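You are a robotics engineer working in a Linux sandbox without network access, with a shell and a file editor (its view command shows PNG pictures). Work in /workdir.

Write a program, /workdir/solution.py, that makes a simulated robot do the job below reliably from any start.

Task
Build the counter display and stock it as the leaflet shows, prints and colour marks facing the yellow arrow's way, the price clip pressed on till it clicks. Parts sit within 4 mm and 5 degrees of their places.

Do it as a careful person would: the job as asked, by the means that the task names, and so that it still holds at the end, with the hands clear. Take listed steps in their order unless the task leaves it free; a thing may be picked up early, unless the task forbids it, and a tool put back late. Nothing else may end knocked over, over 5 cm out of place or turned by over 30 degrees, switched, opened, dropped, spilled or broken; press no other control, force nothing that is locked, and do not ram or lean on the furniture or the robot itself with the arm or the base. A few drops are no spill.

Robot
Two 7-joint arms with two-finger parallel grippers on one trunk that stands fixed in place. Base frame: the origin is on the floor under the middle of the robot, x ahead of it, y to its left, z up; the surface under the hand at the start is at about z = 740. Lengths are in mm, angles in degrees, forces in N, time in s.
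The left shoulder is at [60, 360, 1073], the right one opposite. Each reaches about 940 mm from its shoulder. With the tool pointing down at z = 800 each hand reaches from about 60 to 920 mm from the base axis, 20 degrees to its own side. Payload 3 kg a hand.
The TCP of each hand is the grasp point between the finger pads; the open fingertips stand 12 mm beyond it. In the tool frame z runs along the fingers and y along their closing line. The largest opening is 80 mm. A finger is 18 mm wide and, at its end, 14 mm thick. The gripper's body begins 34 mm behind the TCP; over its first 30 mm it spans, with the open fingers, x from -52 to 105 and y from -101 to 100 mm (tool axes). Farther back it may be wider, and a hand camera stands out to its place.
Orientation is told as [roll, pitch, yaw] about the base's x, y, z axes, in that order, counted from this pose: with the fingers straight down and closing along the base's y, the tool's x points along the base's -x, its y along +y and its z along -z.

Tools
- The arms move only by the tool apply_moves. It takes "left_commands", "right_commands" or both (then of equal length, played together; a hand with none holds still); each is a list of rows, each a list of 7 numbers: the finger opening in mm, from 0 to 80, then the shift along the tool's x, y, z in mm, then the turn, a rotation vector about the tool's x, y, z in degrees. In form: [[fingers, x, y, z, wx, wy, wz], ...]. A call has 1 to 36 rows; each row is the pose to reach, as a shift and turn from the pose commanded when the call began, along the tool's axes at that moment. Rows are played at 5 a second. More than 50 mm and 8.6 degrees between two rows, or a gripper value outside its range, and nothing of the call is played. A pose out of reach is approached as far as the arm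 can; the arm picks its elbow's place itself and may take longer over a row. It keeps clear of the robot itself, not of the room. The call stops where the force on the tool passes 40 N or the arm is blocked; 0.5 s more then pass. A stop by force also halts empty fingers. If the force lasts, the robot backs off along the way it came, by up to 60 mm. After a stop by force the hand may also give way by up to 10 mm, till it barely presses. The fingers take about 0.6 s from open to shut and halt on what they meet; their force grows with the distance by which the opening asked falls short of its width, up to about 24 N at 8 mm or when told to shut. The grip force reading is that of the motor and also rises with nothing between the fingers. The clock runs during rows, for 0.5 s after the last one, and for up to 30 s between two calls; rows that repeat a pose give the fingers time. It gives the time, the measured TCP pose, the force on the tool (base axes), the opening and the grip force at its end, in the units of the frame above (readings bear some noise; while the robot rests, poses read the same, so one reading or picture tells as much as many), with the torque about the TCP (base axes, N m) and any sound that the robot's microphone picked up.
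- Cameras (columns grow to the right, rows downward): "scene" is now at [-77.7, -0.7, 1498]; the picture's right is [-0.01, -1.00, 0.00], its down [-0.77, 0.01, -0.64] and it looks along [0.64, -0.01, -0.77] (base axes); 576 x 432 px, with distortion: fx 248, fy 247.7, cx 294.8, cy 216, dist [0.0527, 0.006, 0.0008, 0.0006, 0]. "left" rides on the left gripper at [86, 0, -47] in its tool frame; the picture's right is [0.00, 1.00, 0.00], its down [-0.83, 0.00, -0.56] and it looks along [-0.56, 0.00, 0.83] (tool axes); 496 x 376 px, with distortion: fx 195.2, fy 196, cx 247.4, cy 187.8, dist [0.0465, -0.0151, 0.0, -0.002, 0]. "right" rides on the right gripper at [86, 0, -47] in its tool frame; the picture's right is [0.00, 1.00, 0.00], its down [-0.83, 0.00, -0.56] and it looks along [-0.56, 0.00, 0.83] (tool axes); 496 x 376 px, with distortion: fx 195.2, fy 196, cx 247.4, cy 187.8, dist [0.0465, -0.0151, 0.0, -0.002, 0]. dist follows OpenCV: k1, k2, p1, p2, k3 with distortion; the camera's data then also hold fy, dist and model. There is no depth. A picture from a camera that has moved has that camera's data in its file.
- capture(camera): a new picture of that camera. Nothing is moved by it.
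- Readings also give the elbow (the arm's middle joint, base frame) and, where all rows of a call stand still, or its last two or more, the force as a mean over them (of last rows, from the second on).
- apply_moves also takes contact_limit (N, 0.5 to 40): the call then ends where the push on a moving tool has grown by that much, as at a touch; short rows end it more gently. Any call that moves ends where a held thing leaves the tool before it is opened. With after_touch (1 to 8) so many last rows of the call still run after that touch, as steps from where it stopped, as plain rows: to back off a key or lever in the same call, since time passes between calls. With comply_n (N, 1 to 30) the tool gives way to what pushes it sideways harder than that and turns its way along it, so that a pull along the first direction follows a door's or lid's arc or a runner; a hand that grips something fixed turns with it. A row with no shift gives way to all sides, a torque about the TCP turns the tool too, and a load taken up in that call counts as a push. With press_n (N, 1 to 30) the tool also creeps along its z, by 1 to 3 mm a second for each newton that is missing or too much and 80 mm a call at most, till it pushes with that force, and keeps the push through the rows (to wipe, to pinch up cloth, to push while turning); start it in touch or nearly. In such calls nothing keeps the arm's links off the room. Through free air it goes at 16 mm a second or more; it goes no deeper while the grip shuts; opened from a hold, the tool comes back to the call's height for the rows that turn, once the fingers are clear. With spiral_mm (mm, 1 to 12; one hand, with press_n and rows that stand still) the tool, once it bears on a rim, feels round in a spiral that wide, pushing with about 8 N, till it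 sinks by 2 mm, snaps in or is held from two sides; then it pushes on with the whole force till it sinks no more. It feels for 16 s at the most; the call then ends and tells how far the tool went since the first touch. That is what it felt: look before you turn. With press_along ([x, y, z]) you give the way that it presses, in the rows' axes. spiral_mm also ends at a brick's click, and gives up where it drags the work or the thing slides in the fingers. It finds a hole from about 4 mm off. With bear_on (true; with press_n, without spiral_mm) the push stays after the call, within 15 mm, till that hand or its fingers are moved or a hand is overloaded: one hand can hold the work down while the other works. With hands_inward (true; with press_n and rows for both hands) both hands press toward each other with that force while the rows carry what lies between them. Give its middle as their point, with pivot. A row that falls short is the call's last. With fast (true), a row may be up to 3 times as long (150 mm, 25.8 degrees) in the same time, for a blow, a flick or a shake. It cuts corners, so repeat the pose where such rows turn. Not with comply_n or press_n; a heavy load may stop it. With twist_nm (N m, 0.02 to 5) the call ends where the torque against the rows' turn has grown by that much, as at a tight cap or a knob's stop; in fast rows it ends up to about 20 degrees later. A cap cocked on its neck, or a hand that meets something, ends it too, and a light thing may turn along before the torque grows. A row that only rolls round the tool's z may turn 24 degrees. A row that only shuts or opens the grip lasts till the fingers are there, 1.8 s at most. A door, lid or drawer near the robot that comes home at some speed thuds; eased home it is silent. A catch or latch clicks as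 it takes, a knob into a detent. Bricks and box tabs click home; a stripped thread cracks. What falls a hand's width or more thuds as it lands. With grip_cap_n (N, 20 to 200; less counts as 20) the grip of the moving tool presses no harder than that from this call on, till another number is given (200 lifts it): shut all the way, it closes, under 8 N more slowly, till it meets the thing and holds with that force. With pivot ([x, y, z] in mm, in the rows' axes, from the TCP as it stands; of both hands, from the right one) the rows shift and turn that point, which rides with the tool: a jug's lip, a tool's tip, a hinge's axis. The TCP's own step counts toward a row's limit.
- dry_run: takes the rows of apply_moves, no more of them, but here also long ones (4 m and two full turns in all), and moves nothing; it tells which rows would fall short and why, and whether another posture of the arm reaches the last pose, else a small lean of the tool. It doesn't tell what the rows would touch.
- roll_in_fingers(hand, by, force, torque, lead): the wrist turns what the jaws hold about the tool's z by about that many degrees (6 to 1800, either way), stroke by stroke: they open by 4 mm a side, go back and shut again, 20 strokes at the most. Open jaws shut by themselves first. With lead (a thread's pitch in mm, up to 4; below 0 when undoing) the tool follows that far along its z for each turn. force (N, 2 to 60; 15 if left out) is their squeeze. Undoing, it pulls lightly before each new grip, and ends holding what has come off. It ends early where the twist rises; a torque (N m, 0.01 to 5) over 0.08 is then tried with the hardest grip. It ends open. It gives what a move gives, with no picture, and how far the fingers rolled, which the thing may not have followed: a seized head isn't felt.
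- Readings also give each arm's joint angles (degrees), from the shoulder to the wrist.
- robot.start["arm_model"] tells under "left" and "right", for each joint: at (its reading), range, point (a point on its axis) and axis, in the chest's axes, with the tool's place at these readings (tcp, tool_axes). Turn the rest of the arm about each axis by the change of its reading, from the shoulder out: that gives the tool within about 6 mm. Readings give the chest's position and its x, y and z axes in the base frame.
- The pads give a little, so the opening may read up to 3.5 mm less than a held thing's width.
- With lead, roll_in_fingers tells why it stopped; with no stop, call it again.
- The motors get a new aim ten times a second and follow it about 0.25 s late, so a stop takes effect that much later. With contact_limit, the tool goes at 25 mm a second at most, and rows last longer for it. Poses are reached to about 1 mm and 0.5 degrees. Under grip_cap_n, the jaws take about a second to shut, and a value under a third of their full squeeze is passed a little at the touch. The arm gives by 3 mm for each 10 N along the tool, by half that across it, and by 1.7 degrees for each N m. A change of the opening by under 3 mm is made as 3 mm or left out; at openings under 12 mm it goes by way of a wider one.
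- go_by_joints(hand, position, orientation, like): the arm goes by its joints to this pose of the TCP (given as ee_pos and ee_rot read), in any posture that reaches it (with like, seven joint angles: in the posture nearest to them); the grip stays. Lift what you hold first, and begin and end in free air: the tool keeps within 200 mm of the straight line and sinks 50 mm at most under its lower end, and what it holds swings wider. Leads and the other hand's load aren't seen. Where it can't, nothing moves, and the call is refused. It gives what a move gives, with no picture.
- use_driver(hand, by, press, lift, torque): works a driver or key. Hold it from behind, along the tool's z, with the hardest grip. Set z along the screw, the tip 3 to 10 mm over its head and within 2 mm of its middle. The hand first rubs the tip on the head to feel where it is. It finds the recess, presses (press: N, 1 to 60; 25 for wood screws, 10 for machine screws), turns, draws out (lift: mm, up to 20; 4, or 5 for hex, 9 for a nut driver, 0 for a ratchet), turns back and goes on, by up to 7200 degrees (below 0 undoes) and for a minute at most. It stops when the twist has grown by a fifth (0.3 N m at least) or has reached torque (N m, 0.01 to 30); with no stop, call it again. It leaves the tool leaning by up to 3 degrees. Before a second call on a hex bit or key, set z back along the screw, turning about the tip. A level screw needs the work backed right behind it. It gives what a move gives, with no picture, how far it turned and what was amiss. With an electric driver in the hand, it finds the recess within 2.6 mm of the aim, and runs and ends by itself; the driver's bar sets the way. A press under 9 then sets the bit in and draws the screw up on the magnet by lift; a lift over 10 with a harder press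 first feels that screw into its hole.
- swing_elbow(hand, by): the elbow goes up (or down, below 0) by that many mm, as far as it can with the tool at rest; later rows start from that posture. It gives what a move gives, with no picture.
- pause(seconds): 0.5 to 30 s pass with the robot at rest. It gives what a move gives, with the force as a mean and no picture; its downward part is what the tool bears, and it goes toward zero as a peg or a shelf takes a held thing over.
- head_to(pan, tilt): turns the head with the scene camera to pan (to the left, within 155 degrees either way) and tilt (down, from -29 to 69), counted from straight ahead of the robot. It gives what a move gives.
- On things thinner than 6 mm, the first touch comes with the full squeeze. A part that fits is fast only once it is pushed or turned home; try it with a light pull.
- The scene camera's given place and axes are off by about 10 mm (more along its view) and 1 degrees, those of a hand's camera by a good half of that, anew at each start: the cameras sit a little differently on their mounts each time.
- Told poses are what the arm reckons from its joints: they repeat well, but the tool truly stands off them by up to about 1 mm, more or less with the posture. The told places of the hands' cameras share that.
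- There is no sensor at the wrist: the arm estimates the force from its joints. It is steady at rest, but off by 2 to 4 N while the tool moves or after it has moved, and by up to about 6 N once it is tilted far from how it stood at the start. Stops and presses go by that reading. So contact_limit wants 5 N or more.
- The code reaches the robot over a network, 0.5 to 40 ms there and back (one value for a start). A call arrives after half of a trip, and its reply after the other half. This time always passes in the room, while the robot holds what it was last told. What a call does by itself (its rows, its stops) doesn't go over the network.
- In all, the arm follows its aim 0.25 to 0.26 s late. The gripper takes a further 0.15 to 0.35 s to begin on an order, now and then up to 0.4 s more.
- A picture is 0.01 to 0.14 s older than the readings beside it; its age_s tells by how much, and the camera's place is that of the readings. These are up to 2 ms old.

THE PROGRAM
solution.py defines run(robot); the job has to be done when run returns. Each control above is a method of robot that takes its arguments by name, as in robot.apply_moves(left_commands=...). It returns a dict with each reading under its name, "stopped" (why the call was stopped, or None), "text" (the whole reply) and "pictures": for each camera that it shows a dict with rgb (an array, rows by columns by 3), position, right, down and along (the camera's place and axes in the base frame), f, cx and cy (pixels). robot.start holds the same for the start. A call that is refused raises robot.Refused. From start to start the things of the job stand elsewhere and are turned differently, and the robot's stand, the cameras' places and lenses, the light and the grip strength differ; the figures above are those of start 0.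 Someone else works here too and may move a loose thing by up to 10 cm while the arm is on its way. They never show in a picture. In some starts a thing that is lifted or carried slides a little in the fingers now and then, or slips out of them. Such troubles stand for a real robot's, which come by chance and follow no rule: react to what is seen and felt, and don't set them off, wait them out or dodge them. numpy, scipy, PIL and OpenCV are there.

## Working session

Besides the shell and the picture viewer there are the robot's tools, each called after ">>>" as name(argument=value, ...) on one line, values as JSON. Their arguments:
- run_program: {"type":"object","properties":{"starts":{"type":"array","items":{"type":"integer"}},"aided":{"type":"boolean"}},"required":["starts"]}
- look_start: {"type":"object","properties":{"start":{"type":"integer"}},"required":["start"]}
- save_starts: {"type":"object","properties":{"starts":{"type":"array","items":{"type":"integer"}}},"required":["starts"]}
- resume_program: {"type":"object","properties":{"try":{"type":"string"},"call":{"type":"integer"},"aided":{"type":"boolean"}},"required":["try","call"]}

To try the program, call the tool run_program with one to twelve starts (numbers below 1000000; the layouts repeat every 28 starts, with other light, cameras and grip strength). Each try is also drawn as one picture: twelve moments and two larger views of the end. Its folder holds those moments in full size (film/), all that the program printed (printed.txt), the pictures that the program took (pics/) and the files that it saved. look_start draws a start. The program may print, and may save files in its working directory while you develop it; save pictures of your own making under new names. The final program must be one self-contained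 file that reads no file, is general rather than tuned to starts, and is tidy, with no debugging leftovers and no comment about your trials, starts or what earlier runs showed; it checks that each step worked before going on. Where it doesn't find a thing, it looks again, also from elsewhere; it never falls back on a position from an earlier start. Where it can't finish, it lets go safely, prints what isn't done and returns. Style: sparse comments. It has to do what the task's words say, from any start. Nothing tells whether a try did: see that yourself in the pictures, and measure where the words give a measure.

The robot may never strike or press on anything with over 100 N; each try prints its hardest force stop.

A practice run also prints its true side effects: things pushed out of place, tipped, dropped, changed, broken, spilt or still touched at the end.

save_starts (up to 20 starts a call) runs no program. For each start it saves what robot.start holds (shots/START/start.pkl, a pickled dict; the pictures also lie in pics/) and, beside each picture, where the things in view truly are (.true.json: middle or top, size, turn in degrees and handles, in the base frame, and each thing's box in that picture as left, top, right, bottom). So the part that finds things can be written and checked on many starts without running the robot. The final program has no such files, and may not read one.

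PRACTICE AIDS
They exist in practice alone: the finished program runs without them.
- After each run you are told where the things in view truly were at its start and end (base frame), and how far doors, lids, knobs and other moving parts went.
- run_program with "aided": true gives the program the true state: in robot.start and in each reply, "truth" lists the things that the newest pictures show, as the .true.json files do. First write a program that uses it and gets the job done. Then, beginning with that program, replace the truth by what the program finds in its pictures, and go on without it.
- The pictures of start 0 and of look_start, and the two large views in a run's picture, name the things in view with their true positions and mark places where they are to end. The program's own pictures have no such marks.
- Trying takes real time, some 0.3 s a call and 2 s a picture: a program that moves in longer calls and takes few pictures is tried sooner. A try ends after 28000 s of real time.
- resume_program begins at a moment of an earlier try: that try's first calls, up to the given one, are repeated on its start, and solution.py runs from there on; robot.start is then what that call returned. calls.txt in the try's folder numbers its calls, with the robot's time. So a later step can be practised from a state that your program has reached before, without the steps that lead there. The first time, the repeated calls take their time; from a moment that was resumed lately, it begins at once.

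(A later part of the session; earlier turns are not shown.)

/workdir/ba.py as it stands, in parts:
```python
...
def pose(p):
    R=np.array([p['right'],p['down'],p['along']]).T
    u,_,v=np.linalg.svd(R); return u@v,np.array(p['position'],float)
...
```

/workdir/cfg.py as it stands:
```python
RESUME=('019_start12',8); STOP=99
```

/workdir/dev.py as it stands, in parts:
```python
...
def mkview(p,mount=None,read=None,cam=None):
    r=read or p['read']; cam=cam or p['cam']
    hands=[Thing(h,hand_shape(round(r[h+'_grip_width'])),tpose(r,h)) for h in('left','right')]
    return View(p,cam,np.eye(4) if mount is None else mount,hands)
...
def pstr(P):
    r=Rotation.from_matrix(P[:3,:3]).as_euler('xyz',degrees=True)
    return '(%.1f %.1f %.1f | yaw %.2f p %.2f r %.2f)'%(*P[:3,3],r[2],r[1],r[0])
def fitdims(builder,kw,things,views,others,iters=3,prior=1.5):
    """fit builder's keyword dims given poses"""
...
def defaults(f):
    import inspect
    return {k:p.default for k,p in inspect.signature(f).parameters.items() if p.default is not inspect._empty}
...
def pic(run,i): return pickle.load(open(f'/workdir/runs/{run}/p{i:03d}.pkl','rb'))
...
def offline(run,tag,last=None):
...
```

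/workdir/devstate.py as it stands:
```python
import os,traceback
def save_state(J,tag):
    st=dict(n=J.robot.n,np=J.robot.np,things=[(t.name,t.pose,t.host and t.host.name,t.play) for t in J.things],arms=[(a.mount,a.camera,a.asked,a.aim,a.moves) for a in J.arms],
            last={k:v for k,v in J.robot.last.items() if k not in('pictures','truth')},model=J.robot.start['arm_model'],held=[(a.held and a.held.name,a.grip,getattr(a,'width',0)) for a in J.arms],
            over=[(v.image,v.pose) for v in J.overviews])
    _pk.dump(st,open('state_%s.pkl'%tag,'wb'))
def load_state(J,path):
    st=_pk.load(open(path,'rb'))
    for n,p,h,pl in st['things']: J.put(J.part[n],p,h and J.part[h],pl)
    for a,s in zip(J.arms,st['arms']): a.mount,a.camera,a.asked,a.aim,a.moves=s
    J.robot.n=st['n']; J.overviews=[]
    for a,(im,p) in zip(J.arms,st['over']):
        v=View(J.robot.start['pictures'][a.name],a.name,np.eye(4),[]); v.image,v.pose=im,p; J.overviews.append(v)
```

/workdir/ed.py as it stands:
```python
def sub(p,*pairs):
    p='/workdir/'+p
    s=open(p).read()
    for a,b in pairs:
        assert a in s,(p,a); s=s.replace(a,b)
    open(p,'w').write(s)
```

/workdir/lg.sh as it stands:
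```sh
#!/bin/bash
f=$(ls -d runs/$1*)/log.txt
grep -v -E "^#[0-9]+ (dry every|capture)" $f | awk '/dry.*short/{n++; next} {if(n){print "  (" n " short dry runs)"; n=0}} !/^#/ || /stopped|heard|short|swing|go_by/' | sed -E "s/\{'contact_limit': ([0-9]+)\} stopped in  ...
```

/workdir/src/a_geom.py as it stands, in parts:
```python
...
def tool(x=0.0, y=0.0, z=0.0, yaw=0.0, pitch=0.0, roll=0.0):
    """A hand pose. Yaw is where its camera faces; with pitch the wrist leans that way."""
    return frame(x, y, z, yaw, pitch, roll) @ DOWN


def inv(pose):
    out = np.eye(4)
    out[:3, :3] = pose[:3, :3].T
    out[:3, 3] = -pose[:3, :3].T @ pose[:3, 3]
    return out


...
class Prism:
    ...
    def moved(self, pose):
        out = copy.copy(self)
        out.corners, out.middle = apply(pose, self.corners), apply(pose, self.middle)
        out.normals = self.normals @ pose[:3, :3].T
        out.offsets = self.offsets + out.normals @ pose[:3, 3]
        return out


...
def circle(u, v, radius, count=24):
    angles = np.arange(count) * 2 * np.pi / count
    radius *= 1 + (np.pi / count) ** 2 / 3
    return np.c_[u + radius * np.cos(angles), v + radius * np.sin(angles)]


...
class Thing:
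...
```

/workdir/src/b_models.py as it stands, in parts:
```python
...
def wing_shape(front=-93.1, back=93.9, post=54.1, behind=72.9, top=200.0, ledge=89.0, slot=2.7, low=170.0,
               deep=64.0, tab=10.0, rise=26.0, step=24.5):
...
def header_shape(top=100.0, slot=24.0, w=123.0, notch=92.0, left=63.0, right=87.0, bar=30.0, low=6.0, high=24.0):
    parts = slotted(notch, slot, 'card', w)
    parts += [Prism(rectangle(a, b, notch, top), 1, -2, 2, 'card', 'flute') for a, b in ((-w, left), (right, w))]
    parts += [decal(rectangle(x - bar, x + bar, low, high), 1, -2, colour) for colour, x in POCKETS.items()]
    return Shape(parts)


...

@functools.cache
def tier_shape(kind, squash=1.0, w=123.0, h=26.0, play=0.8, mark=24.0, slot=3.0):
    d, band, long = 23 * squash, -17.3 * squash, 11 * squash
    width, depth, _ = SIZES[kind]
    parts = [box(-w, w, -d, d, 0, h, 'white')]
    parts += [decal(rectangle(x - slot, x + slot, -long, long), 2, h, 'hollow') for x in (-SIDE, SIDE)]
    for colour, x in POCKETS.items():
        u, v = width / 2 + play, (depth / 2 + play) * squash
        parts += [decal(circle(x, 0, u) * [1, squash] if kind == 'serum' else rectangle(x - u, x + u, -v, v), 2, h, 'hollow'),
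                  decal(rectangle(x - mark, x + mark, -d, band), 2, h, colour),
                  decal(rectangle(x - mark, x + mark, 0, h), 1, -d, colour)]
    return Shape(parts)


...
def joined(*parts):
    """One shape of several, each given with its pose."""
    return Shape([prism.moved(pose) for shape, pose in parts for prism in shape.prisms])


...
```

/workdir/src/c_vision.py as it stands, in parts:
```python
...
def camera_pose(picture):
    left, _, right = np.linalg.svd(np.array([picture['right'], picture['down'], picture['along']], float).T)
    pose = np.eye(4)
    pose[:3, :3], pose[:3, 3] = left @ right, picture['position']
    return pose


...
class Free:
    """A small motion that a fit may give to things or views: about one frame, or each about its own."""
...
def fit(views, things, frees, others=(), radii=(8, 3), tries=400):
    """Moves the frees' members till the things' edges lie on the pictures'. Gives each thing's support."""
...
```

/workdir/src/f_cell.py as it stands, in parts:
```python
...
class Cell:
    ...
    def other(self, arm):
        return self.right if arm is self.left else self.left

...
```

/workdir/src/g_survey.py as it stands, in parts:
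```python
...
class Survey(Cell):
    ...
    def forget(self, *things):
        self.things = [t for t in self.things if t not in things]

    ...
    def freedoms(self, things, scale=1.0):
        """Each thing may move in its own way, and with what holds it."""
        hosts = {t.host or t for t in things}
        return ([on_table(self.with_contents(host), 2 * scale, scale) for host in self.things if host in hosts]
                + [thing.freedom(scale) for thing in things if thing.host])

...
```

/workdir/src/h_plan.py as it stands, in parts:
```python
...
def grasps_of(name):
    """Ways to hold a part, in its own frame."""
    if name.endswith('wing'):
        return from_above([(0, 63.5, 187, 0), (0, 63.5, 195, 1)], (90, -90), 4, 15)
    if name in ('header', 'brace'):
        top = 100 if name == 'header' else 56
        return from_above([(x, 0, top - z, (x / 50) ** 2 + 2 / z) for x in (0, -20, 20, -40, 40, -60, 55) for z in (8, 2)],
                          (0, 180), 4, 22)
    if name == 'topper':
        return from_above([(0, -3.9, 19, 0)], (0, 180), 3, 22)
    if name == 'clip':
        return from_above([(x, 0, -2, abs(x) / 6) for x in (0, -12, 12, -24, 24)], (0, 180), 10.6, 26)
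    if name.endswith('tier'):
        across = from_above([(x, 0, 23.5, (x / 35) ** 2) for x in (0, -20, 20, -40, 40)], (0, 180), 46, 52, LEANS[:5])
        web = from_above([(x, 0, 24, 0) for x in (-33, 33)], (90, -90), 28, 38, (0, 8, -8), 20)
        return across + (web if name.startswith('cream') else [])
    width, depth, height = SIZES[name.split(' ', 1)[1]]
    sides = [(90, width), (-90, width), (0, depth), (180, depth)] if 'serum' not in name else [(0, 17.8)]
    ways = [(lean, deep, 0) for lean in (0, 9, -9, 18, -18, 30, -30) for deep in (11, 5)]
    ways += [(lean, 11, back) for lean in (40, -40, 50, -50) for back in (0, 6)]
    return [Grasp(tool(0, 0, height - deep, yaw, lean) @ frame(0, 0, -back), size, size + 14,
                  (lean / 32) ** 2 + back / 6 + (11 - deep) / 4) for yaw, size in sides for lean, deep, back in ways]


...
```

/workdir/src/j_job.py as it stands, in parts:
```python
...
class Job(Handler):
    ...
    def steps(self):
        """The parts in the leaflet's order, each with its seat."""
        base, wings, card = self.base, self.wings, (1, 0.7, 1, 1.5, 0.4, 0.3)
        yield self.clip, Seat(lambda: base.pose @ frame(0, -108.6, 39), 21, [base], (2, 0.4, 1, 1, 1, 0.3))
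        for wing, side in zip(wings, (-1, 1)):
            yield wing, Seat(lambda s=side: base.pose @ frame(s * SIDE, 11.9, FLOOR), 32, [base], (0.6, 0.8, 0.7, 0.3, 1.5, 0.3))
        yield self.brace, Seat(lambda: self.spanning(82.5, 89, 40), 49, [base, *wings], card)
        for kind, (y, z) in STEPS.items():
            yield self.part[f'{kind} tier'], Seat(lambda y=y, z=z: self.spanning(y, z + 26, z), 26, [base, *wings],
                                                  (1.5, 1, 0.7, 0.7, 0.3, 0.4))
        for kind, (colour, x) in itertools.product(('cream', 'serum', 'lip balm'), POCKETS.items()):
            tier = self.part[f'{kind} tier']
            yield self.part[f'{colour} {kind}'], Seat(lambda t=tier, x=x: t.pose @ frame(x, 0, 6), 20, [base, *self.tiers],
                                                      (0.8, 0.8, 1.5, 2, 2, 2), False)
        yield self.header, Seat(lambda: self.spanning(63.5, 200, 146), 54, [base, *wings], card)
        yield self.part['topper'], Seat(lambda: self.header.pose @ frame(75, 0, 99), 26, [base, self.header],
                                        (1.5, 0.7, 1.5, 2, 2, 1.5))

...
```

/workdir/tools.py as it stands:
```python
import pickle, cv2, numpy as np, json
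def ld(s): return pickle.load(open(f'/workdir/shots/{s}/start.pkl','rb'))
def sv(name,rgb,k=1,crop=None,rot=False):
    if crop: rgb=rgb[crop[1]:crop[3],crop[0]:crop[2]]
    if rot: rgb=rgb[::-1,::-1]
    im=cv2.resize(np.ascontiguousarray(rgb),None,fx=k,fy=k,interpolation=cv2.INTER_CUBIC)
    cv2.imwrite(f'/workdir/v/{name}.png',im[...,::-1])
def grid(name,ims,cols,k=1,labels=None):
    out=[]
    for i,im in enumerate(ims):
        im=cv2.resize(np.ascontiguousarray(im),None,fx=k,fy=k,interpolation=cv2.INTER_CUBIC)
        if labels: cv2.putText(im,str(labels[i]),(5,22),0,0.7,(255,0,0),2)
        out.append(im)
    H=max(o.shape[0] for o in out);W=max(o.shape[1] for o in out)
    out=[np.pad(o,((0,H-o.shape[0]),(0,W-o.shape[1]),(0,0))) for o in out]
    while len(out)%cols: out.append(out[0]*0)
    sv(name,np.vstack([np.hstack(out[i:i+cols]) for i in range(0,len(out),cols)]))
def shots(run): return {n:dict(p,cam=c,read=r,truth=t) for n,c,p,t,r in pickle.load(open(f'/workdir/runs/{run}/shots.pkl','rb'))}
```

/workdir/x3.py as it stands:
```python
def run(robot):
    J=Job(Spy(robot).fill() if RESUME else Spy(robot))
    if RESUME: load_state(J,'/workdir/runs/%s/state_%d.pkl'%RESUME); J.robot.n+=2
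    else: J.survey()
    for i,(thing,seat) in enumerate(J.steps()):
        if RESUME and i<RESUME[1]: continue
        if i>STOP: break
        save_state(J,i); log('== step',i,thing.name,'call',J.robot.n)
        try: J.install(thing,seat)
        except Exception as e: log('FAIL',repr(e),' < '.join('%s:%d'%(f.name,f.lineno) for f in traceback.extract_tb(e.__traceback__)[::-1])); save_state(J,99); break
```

View /workdir/v/a.png

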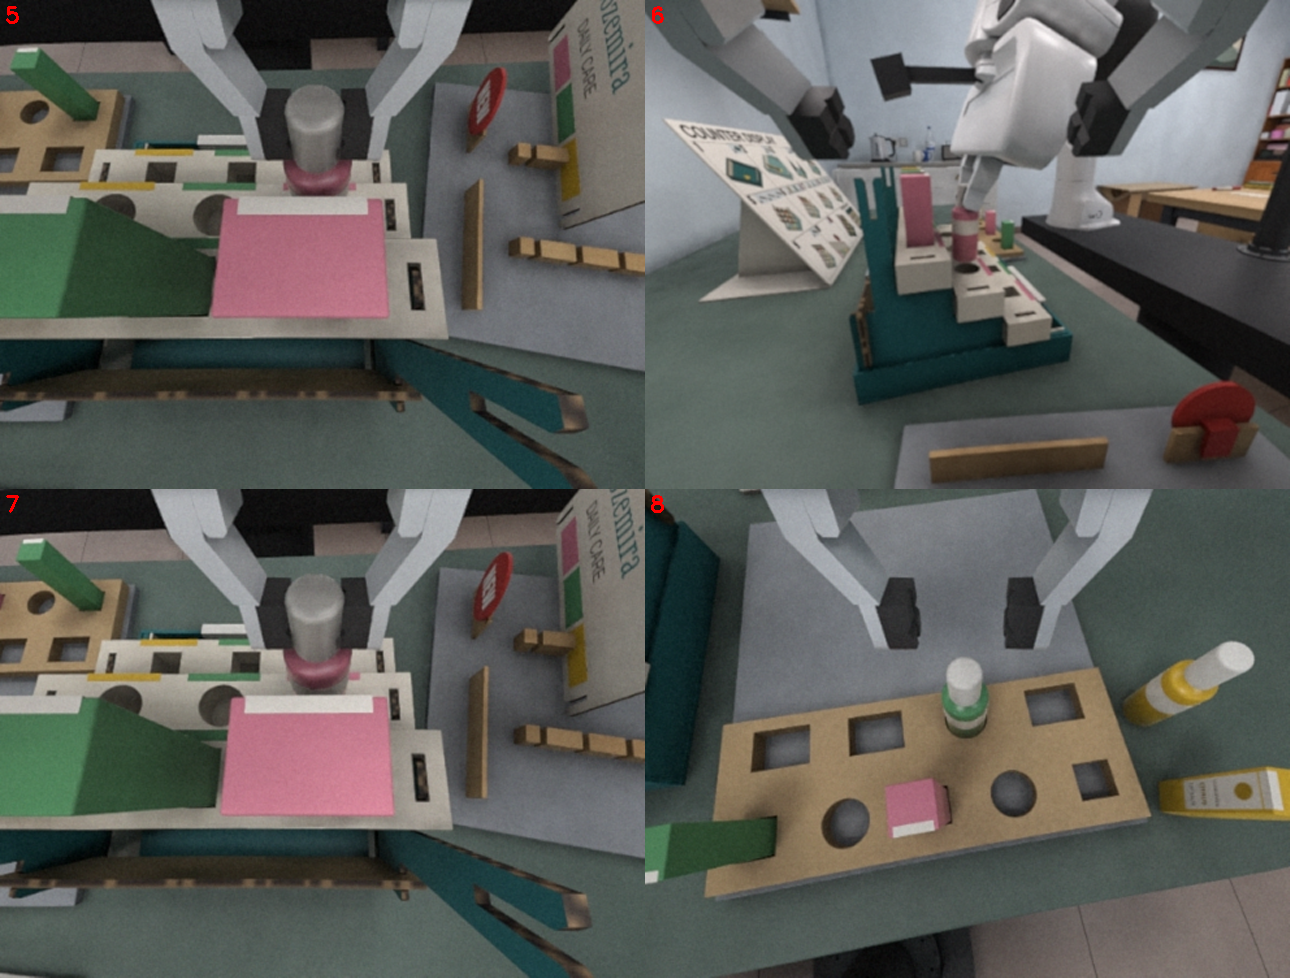

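```bash
cd /workdir; python - <<'E'
from ed import sub
sub('src/h_plan.py',("""    sides = [(90, width), (-90, width), (0, depth), (180, depth)] if 'serum' not in name else [(0, 17.8)]
    ways = [(lean, deep, 0) for lean in (0, 9, -9, 18, -18, 30, -30) for deep in (11, 5)]
    ways += [(lean, 11, back) for lean in (40, -40, 50, -50) for back in (0, 6)]
""","""    sides = [(90, width), (-90, width), (0, depth), (180, depth)] if 'serum' not in name else [(0, 17.8)]
    most = 7.5 if 'serum' in name else 11
    ways = [(lean, deep, 0) for lean in (0, 9, -9, 18, -18, 30, -30) for deep in (most, 4.5)]
    ways += [(lean, most, back) for lean in (40, -40, 50, -50) for back in (0, 6)]
"""),("(11 - deep) / 4","(most - deep) / 4"))
sub('src/j_job.py',("(0.8, 0.8, 1.5, 2, 2, 2), False)","(0.8, 0.8, 1.5, 2, 2, 2))"))
E
echo "RESUME=('020_start12',11); STOP=99" > cfg.py; python build.py cfg.py devstate.py x3.py
```

```text
1885 lines
```

>>> resume_program(try="020_start12", call=376)

```text
start 12: the program ran to its end; ended at 844 s after 241 calls; force stops 0; side effects: none; picture: runs/021_start12/film.png
truly, at the start (base frame, mm): display base middle [527.0, 39.0, 758.0], turned -91.0 degrees; stepped wing middle [499.0, 410.0, 849.0], turned -101.0 degrees; stepped wing middle [493.0, 376.0, 849.0], turned -101.0 degrees; back brace middle [480.0, 307.0, 777.0], turned -11.0 degrees; header card middle [486.0, 341.0, 799.0], turned -11.0 degrees; round topper middle [391.0, 267.0, 785.0], turned -11.0 degrees; lip balm tier middle [562.0, -260.0, 762.0], turned -90.0 degrees; lip balm carton middle [368.0, -260.0, 785.0], turned -90.0 degrees; lip balm carton middle [368.0, -148.0, 785.0], turned -90.0 degrees; lip balm carton middle [345.0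, -434.0, 776.0], turned 162.0 degrees; serum tier middle [628.0, -260.0, 762.0], turned -90.0 degrees; serum bottle middle [368.0, -316.0, 788.0], turned -90.0 degrees; serum bottle middle [426.0, -293.0, 788.0], turned -90.0 degrees; serum bottle middle [415.0, -433.0, 779.0], turned -116.0 degrees; cream tier middle [496.0, -260.0, 762.0], turned -90.0 degrees; cream carton middle [476.0, -464.0, 753.0], turned -6.0 degrees
truly, at the end (base frame, mm): display base middle [529.0, 37.0, 758.0], turned -91.0 degrees; stepped wing middle [540.0, -75.0, 844.0], turned -91.0 degrees; stepped wing middle [545.0, 148.0, 844.0], turned -91.0 degrees; back brace middle [625.0, 34.0, 812.0], turned -91.0 degrees; header card middle [606.0, 35.0, 942.0], turned -91.0 degrees; round topper middle [604.0, -42.0, 990.0], turned -92.0 degrees; lip balm tier middle [473.0, 39.0, 793.0], turned -91.0 degrees; lip balm carton middle [474.0, 104.0, 822.0], turned -91.0 degrees; lip balm carton middle [473.0, 39.0, 822.0], turned -90.0 degrees; lip balm carton middle [471.0, -28.0, 822.0], turned -91.0 degrees; serum tier middle [523.0, 36.0, 829.0], turned -91.0 degrees; serum bottle middle [525.0, 102.0, 861.0], turned 94.0 degrees; serum bottle middle [523.0, 36.0, 861.0], turned 100.0 degrees; serum bottle middle [522.0, -30.0, 861.0], turned 80.0 degrees; cream tier middle [571.0, 35.0, 865.0], turned -91.0 degrees; cream carton middle [572.0, 101.0, 900.0], turned -91.0 degrees
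```

```bash
cd /workdir; ./lg.sh 021 200
```

```text
== step 11 green serum call 378
 plan green serum right 1.0 (0.0 0.0 70.5 | 0.0 9.0 0.0) of 39
 recheck green serum 0.68 119 share 0.51 [-0.7 1.2 0. 0. 0. 0. ]
 sight green serum [-0.5 0.2 0.1 0.4 -2. 0. ] green s 0.51/81 base 0.41/312 cream t 0.65/495 lip bal 0.66/254 serum t 0.69/161
#399 apply r t573 n13 [519.9, 35.9, 912.2] [178.8, 12.1, 0.6] w 16.8 F [0.6, -1.5, 2.1] cl8 STOP row 7
 lowered green serum left 20.2 [-0.4 0.1 20.2 0.1 0. 0. ]
 sight green serum [-0.7 -0.1 0.2 -0.3 1.2 -0. ] green s 0.53/80 base 0.41/261 cream t 0.64/414 lip bal 0.68/261 serum t 0.69/163
 lowered green serum left 0.4 [ 0.5 -0.4 0.4 -0.2 -0.2 -0. ]
== step 12 yellow serum call 410
 plan yellow serum right 1.1 (0.0 0.0 70.5 | 0.0 18.0 0.0) of 34
 recheck yellow serum 0.61 124 share 0.47 [-0.4 0. 0. 0. 0. -0. ]
 sight yellow serum [-0.9 -0.2 0.6 0.1 0.2 0. ] yellow 0.47/123 base 0.34/197 cream t 0.62/417 lip bal 0.75/415 serum t 0.60/364
 lowered yellow serum left 0.4 [-0. -0.2 0.4 -0.2 0. -0. ]
== step 13 pink lip balm call 435
 plan pink lip balm left 2.9 (0.0 0.0 61.0 | 90.0 -18.0 0.0) of 9
 recheck pink lip balm 0.72 153 share 0.67 [ 0.4 -0.8 0. 0. 0. -0.1]
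 sight pink lip balm [-2. -0.4 1.4 0.4 0.6 0.5] pink li 0.50/254 base 0.27/393 cream t 0.47/328 lip bal 0.75/1034 serum t 0.60/638
#456 apply l t666 n13 [473.1, 104.4, 846.7] [-0.6, -18.7, 0.0] w 20.9 F [-1.6, 1.0, 1.4] cl8 STOP row 13
 lowered pink lip balm left -0.0 [ 0.3 -0.1 -0. -0. -0.2 0.1]
== step 14 green lip balm call 460
 plan green lip balm left 2.0 (0.0 0.0 61.0 | 90.0 -18.0 0.0) of 18
 recheck green lip balm 0.75 143 share 0.69 [ 0.4 -0.3 0. 0. 0. -0. ]
 sight green lip balm [-2.3 -0.3 1. 0.2 1.2 0.1] green l 0.56/242 base 0.35/481 cream t 0.54/294 lip bal 0.74/848 serum t 0.51/509
 lowered green lip balm left 0.4 [ 0.2 -0. 0.4 0.1 -0.2 0.1]
== step 15 yellow lip balm call 483
 plan yellow lip balm right 3.9 (0.0 0.0 61.0 | -90.0 30.0 0.0) of 14
 recheck yellow lip balm 0.74 74 share 0.72 [0.4 0.1 0. 0. 0. 1.2]
 sight yellow lip balm [-3.1 0.1 0.5 0.4 1.4 0. ] yellow 0.56/76 base 0.37/294 cream t 0.61/778 lip bal 0.55/291 serum t 0.44/530
 lowered yellow lip balm left -1.2 [-0.3 -0.2 -1.2 -0. -0. 0.2]
== step 16 header call 509
 plan header left 1.4 (20.0 0.0 92.0 | 0.0 15.0 0.0) of 155
 recheck header 0.71 530 share 0.41 [-0.4 -0.2 -0. -0.4 -0. 0.2]
 sight header [-0.9 -0.2 1.6 0.6 0.1 -0. ] header 0.68/883 base 0.29/216 near wi 0.47/91 far win 0.47/97
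 lowered header left 0.1 [-0.2 -0. 0.2 -0.1 0.1 0. ]
== step 17 topper call 534
 plan topper left 1.4 (0.0 -3.9 19.0 | 0.0 15.0 0.0) of 19
 recheck topper 0.57 86 share 0.29 [ 0.5 0.2 -0. 0.3 -0.2 0.2]
 sight topper [ 0.2 -0.3 0. 0.5 0.5 -0.1] topper 0.55/133 base 0.32/242 header 0.63/359
#553 apply l t816 n15 [601.8, -41.9, 1034.8] [-91.6, 14.0, 0.2] w 2.3 F [-0.8, 0.4, 1.1] cl8 STOP row 7
 lowered topper left 26.9 [ 0.6 0.2 26.9 0.2 -0.4 -0. ]
 (8 short dry runs)
#563 swing r t819 n0 [395.3, -95.1, 1134.9] [15.0, -36.1, 0.0] w 80.0 F [-0.3, -1.2, 2.4] {'hand': 'right', 'by': 200} 
 (4 short dry runs)
 sight topper [ 0.3 0. -0.6 -0. -0.4 -0.3] topper 0.54/135 base 0.34/257 header 0.75/527
#573 apply l t823 n15 [602.1, -42.1, 1034.6] [-91.7, 14.4, 0.3] w 2.3 F [0.2, -0.5, 1.5] cl8 STOP row 7
 lowered topper left 26.7 [ 0.6 0.9 26.7 0.4 -0.4 0.1]
 (8 short dry runs)
#583 swing r t826 n0 [396.4, -95.6, 1134.7] [15.0, -36.1, 0.0] w 80.0 F [1.0, -1.2, 2.4] {'hand': 'right', 'by': 200} 
 (4 short dry runs)
 sight topper [-0.4 -0. 0.5 -0.2 0.3 -0.1] topper 0.54/136 base 0.32/250 header 0.74/530
#593 apply l t831 n15 [602.7, -42.2, 1034.7] [-92.3, 14.4, -0.3] w 2.3 F [0.3, 0.4, 0.6] cl8 STOP row 7
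 lowered topper left 26.5 [ 0.5 1.4 26.5 0.1 -0.1 -0.3]
 (8 short dry runs)
#603 swing r t834 n0 [394.9, -96.4, 1136.2] [15.0, -36.1, 0.0] w 80.0 F [1.3, -0.4, 1.0] {'hand': 'right', 'by': 200} 
 (4 short dry runs)
 sight topper [ 0.6 0. 0.1 -0.3 -2.7 0.2] topper 0.53/130 base 0.33/254 header 0.73/527
 lowered topper left -0.1 [ 0.2 -1.2 -0.1 0.1 -0. -0.1]
```

View /workdir/runs/021_start12/film.png

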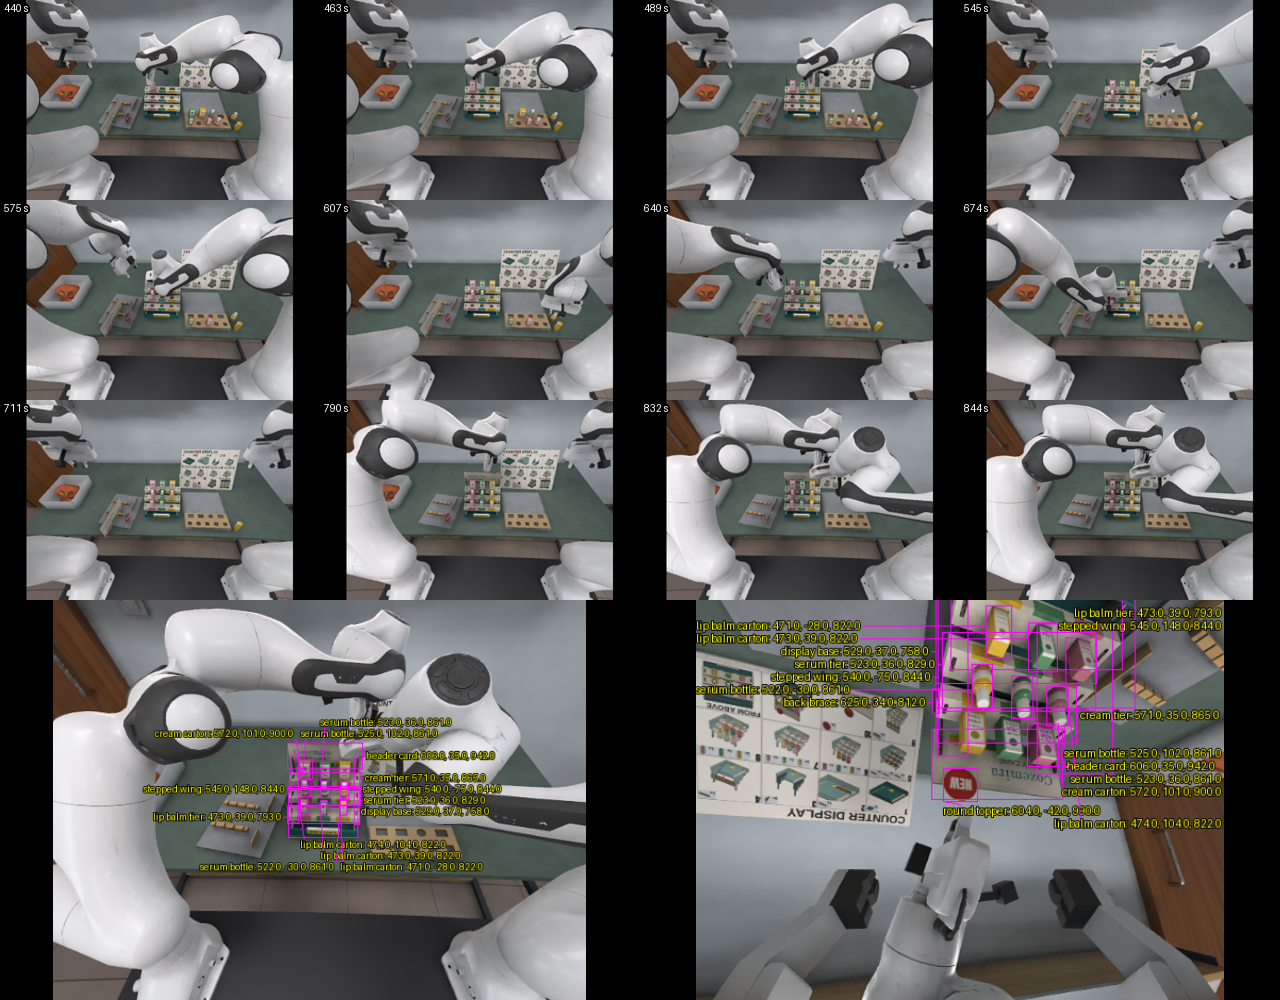

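```bash
cd /workdir; grep -E "capture|sight|== step|recheck" runs/021_start12/log.txt | cut -c1-90 | awk '{printf "%s | ", $0} /sight/{print ""}' | sed -E 's/#[0-9]+ capture //g; s/  +/ /g' | cut -c1-260
```

```text
== step 11 green serum call 378 | right -> p000 | recheck green serum 0.68 119 share 0.51 [-0.7 1.2 0. 0. 0. 0. ] | left -> p001 | right -> p002 | sight green serum [-0.5 0.2 0.1 0.4 -2. 0. ] green s 0.51/81 base 0.41/312 cream t | 
left -> p003 | right -> p004 | sight green serum [-0.7 -0.1 0.2 -0.3 1.2 -0. ] green s 0.53/80 base 0.41/261 cream t | 
== step 12 yellow serum call 410 | right -> p005 | recheck yellow serum 0.61 124 share 0.47 [-0.4 0. 0. 0. 0. -0. ] | left -> p006 | right -> p007 | sight yellow serum [-0.9 -0.2 0.6 0.1 0.2 0. ] yellow 0.47/123 base 0.34/197 cream | 
== step 13 pink lip balm call 435 | left -> p008 | recheck pink lip balm 0.72 153 share 0.67 [ 0.4 -0.8 0. 0. 0. -0.1] | right -> p009 | left -> p010 | sight pink lip balm [-2. -0.4 1.4 0.4 0.6 0.5] pink li 0.50/254 base 0.27/393 cream | 
== step 14 green lip balm call 460 | left -> p011 | recheck green lip balm 0.75 143 share 0.69 [ 0.4 -0.3 0. 0. 0. -0. ] | right -> p012 | left -> p013 | sight green lip balm [-2.3 -0.3 1. 0.2 1.2 0.1] green l 0.56/242 base 0.35/481 crea | 
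== step 15 yellow lip balm call 483 | right -> p014 | recheck yellow lip balm 0.74 74 share 0.72 [0.4 0.1 0. 0. 0. 1.2] | left -> p015 | right -> p016 | sight yellow lip balm [-3.1 0.1 0.5 0.4 1.4 0. ] yellow 0.56/76 base 0.37/294 crea | 
== step 16 header call 509 | left -> p017 | recheck header 0.71 530 share 0.41 [-0.4 -0.2 -0. -0.4 -0. 0.2] | right -> p018 | left -> p019 | sight header [-0.9 -0.2 1.6 0.6 0.1 -0. ] header 0.68/883 base 0.29/216 near wi 0.47/ | 
== step 17 topper call 534 | left -> p020 | recheck topper 0.57 86 share 0.29 [ 0.5 0.2 -0. 0.3 -0.2 0.2] | right -> p021 | left -> p022 | sight topper [ 0.2 -0.3 0. 0.5 0.5 -0.1] topper 0.55/133 base 0.32/242 header 0.63/3 | 
right -> p023 | left -> p024 | sight topper [ 0.3 0. -0.6 -0. -0.4 -0.3] topper 0.54/135 base 0.34/257 header 0.75/5 | 
right -> p025 | left -> p026 | sight topper [-0.4 -0. 0.5 -0.2 0.3 -0.1] topper 0.54/136 base 0.32/250 header 0.74/5 | 
right -> p027 | left -> p028 | sight topper [ 0.6 0. 0.1 -0.3 -2.7 0.2] topper 0.53/130 base 0.33/254 header 0.73/5 | 
```

```bash
cd /workdir; python -c "
from dev import *
ims=[pic('021_start12',i)['rgb'][::-1,::-1] for i in (2,6,10,9,22,21)]
grid('a',[im[20:300,90:410] for im in ims],3,1.6,labels=[2,6,10,9,22,21])"
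```

```text
(no output)
```

View /workdir/v/a.png

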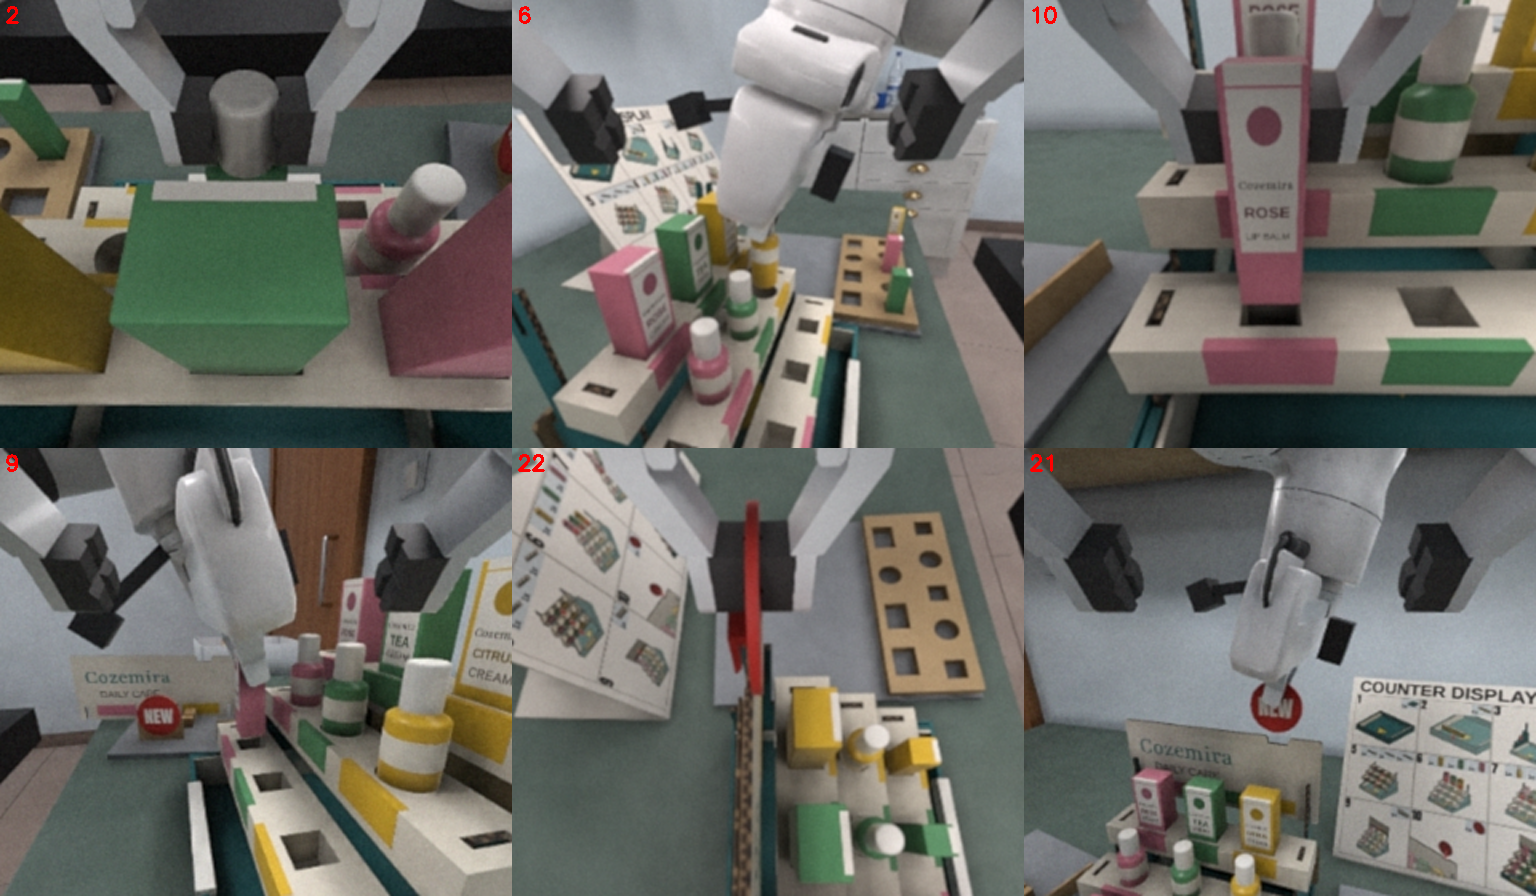

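```bash
cd /workdir; python - <<'E'
from ed import sub
sub('src/a_geom.py',("""        out.normals = self.normals @ pose[:3, :3].T
        out.offsets = self.offsets + out.normals @ pose[:3, 3]
""","""        normals = self.normals @ np.linalg.inv(pose[:3, :3])
        lengths = np.linalg.norm(normals, axis=1)
        out.normals = normals / lengths[:, None]
        out.offsets = self.offsets / lengths + out.normals @ pose[:3, 3]
"""))
sub('src/b_models.py',("""@functools.cache
def tier_shape(kind, squash=1.0, w=123.0, h=26.0, play=0.8, mark=24.0, slot=3.0):
    d, band, long = 23 * squash, -17.3 * squash, 11 * squash
""","""def tier_shape(kind, w=123.0, d=23.0, h=26.0, play=0.8, mark=24.0, band=-17.3, slot=3.0, long=11.0):
"""),("u, v = width / 2 + play, (depth / 2 + play) * squash","u, v = width / 2 + play, depth / 2 + play"),("circle(x, 0, u) * [1, squash]","circle(x, 0, u)"))
E
cat > t12.py <<'E'
from dev import *
for step,(i0,io,ih),name,armn,gp in ((13,(8,9,10),'pink lip balm','left',(61,90,-18)),(14,(11,12,13),'green lip balm','left',(61,90,-18)),(15,(14,15,16),'yellow lip balm','right',(61,-90,30))):
    J=offline('021',step); t=J.part[name]; arm=getattr(J,armn); oth=J.other(arm)
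    p=pic('021_start12',ih); v=mkview(p,arm.mount); po=pic('021_start12',io); vo=mkview(po,oth.mount,read=po['read'])
    hand=camera_pose(p)@inv(arm.camera); g=tool(0,0,*gp)
    print(name,p['read'][armn+'_grip_width'])
    for f in (1,.98,.96,.94,.92):
        tr=Thing(name,joined((t.shape,np.diag([f,1,1,1.]))),hand@inv(g))
        fr=Free([tr],[2,.4,2,.6,2.5,.6],hand)
        r=fit([v],[tr],[fr],[x for x in J.things if x is not t],(6,3,2.5),100)
        print('  ',f,fr.value,'%.2f %d'%r[tr])
E
python t12.py
```

```text
pink lip balm 20.9
   1 [-2.   -0.26  1.21  0.24  0.81 -0.02] 0.51 218
   0.98 [-0.75 -0.29  0.57  0.2   0.22 -0.09] 0.58 222
   0.96 [ 0.06 -0.32  0.17  0.17 -0.14 -0.13] 0.60 221
   0.94 [ 0.73 -0.35 -0.21  0.11 -0.48 -0.2 ] 0.59 218
   0.92 [ 1.97 -0.39 -1.04  0.17  1.68 -0.35] 0.56 221
green lip balm 20.9
   1 [-3.53 -0.19  1.38  0.27  3.84 -0.08] 0.75 217
   0.98 [-0.69 -0.32 -0.09  0.15  0.57 -0.12] 0.59 225
   0.96 [ 0.28 -0.34 -0.59  0.11  0.1  -0.21] 0.61 226
   0.94 [ 1.1  -0.38 -1.2   0.16  1.42 -0.28] 0.60 227
   0.92 [ 2.6  -0.45 -1.74  0.17  1.49 -0.3 ] 0.64 229
yellow lip balm 20.9
   1 [-3.34  0.12  0.62  0.35  1.02  0.06] 0.63 60
   0.98 [-1.95  0.07  0.01  0.35  0.54  0.05] 0.64 59
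   0.96 [-0.59  0.02 -0.59  0.34  0.05  0.03] 0.65 59
   0.94 [ 0.79 -0.03 -1.2   0.34 -0.45  0.02] 0.64 59
   0.92 [ 2.15 -0.08 -1.8   0.34 -0.92  0.01] 0.63 60
```

```bash
cd /workdir; cat > t12.py <<'E'
from dev import *
J=offline('021',17)
vs=[]
for i in (21,22,23,25,27):
    p=pic('021_start12',i); vs.append(mkview(p,getattr(J,p['cam']).mount))
H=J.header; print(pstr(inv(J.base.pose)@H.pose))
J.forget(J.part['topper'])
H.play=(1,1,3,1.5,.4,.3)
th=[t for t in J.things if t.host is J.base]+[J.base]
r=fit(vs,th,J.freedoms(th)+[Free([v],[1,1,1,.15,.15,.15]) for v in vs],J.things,(6,3,2.5))
for t in th: print(t.name,'%.2f %d'%r[t],pstr(inv(J.base.pose)@t.pose))
fitdims(lambda i,**k: header_shape(**k),defaults(header_shape),[H],vs,J.things)
J=offline('021',16); H=J.header
p=pic('021_start12',17); v=mkview(p,J.left.mount)
r=fit([v],[H,J.rack],J.freedoms([H]),J.things,(6,3)); print(r[H])
fitdims(lambda i,**k: header_shape(**k),defaults(header_shape),[H],[v],J.things)
vs=[]
for i in (18,19):
    p=pic('021_start12',i); vs.append(mkview(p,getattr(J,p['cam']).mount))
th=[t for t in J.things if t.host is J.base]+[J.base]
r=fit(vs,th,J.freedoms(th)+[Free([v],[1,1,1,.15,.15,.15]) for v in vs],J.things,(6,3,2.5))
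fitdims(lambda i,**k: wing_shape(**k),defaults(wing_shape),J.wings,vs,J.things)
E
python t12.py
```

```text
(0.7 75.5 150.0 | yaw -0.31 p 0.14 r -0.08)
brace 0.62 124 (1.4 94.5 44.1 | yaw -0.01 p 0.06 r -0.85)
header 0.60 978 (1.2 75.3 149.3 | yaw -0.29 p -0.63 r -0.38)
near wing 0.54 153 (-110.3 11.5 3.3 | yaw -0.48 p -0.30 r -0.21)
far wing 0.55 284 (111.0 11.9 3.3 | yaw -0.17 p 0.34 r 0.07)
cream tier 0.49 962 (0.9 40.6 110.7 | yaw -0.35 p 0.03 r 0.05)
lip balm tier 0.77 893 (-0.7 -58.2 38.8 | yaw -0.11 p 0.03 r 0.18)
serum tier 0.68 968 (0.5 -7.4 74.0 | yaw -0.19 p 0.00 r -0.89)
clip 0.74 66 (-0.4 -108.3 40.8 | yaw -0.11 p -0.06 r -0.11)
pink cream 0.72 314 (-65.1 41.2 116.7 | yaw 0.61 p 0.17 r 0.72)
green cream 0.61 385 (0.7 40.7 116.5 | yaw -0.50 p 0.41 r 0.59)
yellow cream 0.59 361 (67.2 40.0 116.5 | yaw 0.06 p 0.04 r 0.28)
pink serum 0.63 314 (-65.3 -6.7 80.4 | yaw -89.93 p 0.44 r -0.19)
green serum 0.67 278 (1.0 -7.3 80.5 | yaw -89.82 p -0.01 r 0.03)
yellow serum 0.55 307 (67.2 -7.2 80.4 | yaw -89.86 p 0.31 r 0.04)
pink lip balm 0.74 299 (-66.3 -58.6 44.8 | yaw 0.20 p -0.15 r -0.19)
green lip balm 0.66 329 (-0.4 -58.7 44.6 | yaw -0.36 p -0.48 r -0.37)
yellow lip balm 0.56 319 (66.1 -58.8 44.8 | yaw 0.36 p -0.22 r -0.13)
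base 0.24 634 (0.0 0.0 0.0 | yaw 0.00 p 0.00 r 0.00)
header top=100.05(0.21), slot=24.73(0.33), w=123.39(0.88), notch=93.24(0.34), left=61.91(1.45), right=86.81(0.96), bar=29.75(0.51), low=6.63(0.55), high=24.51(0.49) match 0.58
(np.float64(0.710144742103466), 529)
header top=90.25(0.74), slot=22.05(1.48), w=123.44(1.17), notch=92.79(0.96), left=62.95(1.50), right=87.73(1.21), bar=30.10(1.49), low=6.07(1.49), high=22.98(1.48) match 0.79
near wing front=-92.17(0.72), back=94.24(0.54), post=55.37(0.23), behind=73.50(0.50), top=199.39(0.50), ledge=90.35(1.16), slot=2.73(0.21), low=170.09(1.28), deep=64.14(1.50), tab=12.53(0.37), rise=25.04(0.35), step=24.30(0.88) match 0.44
```

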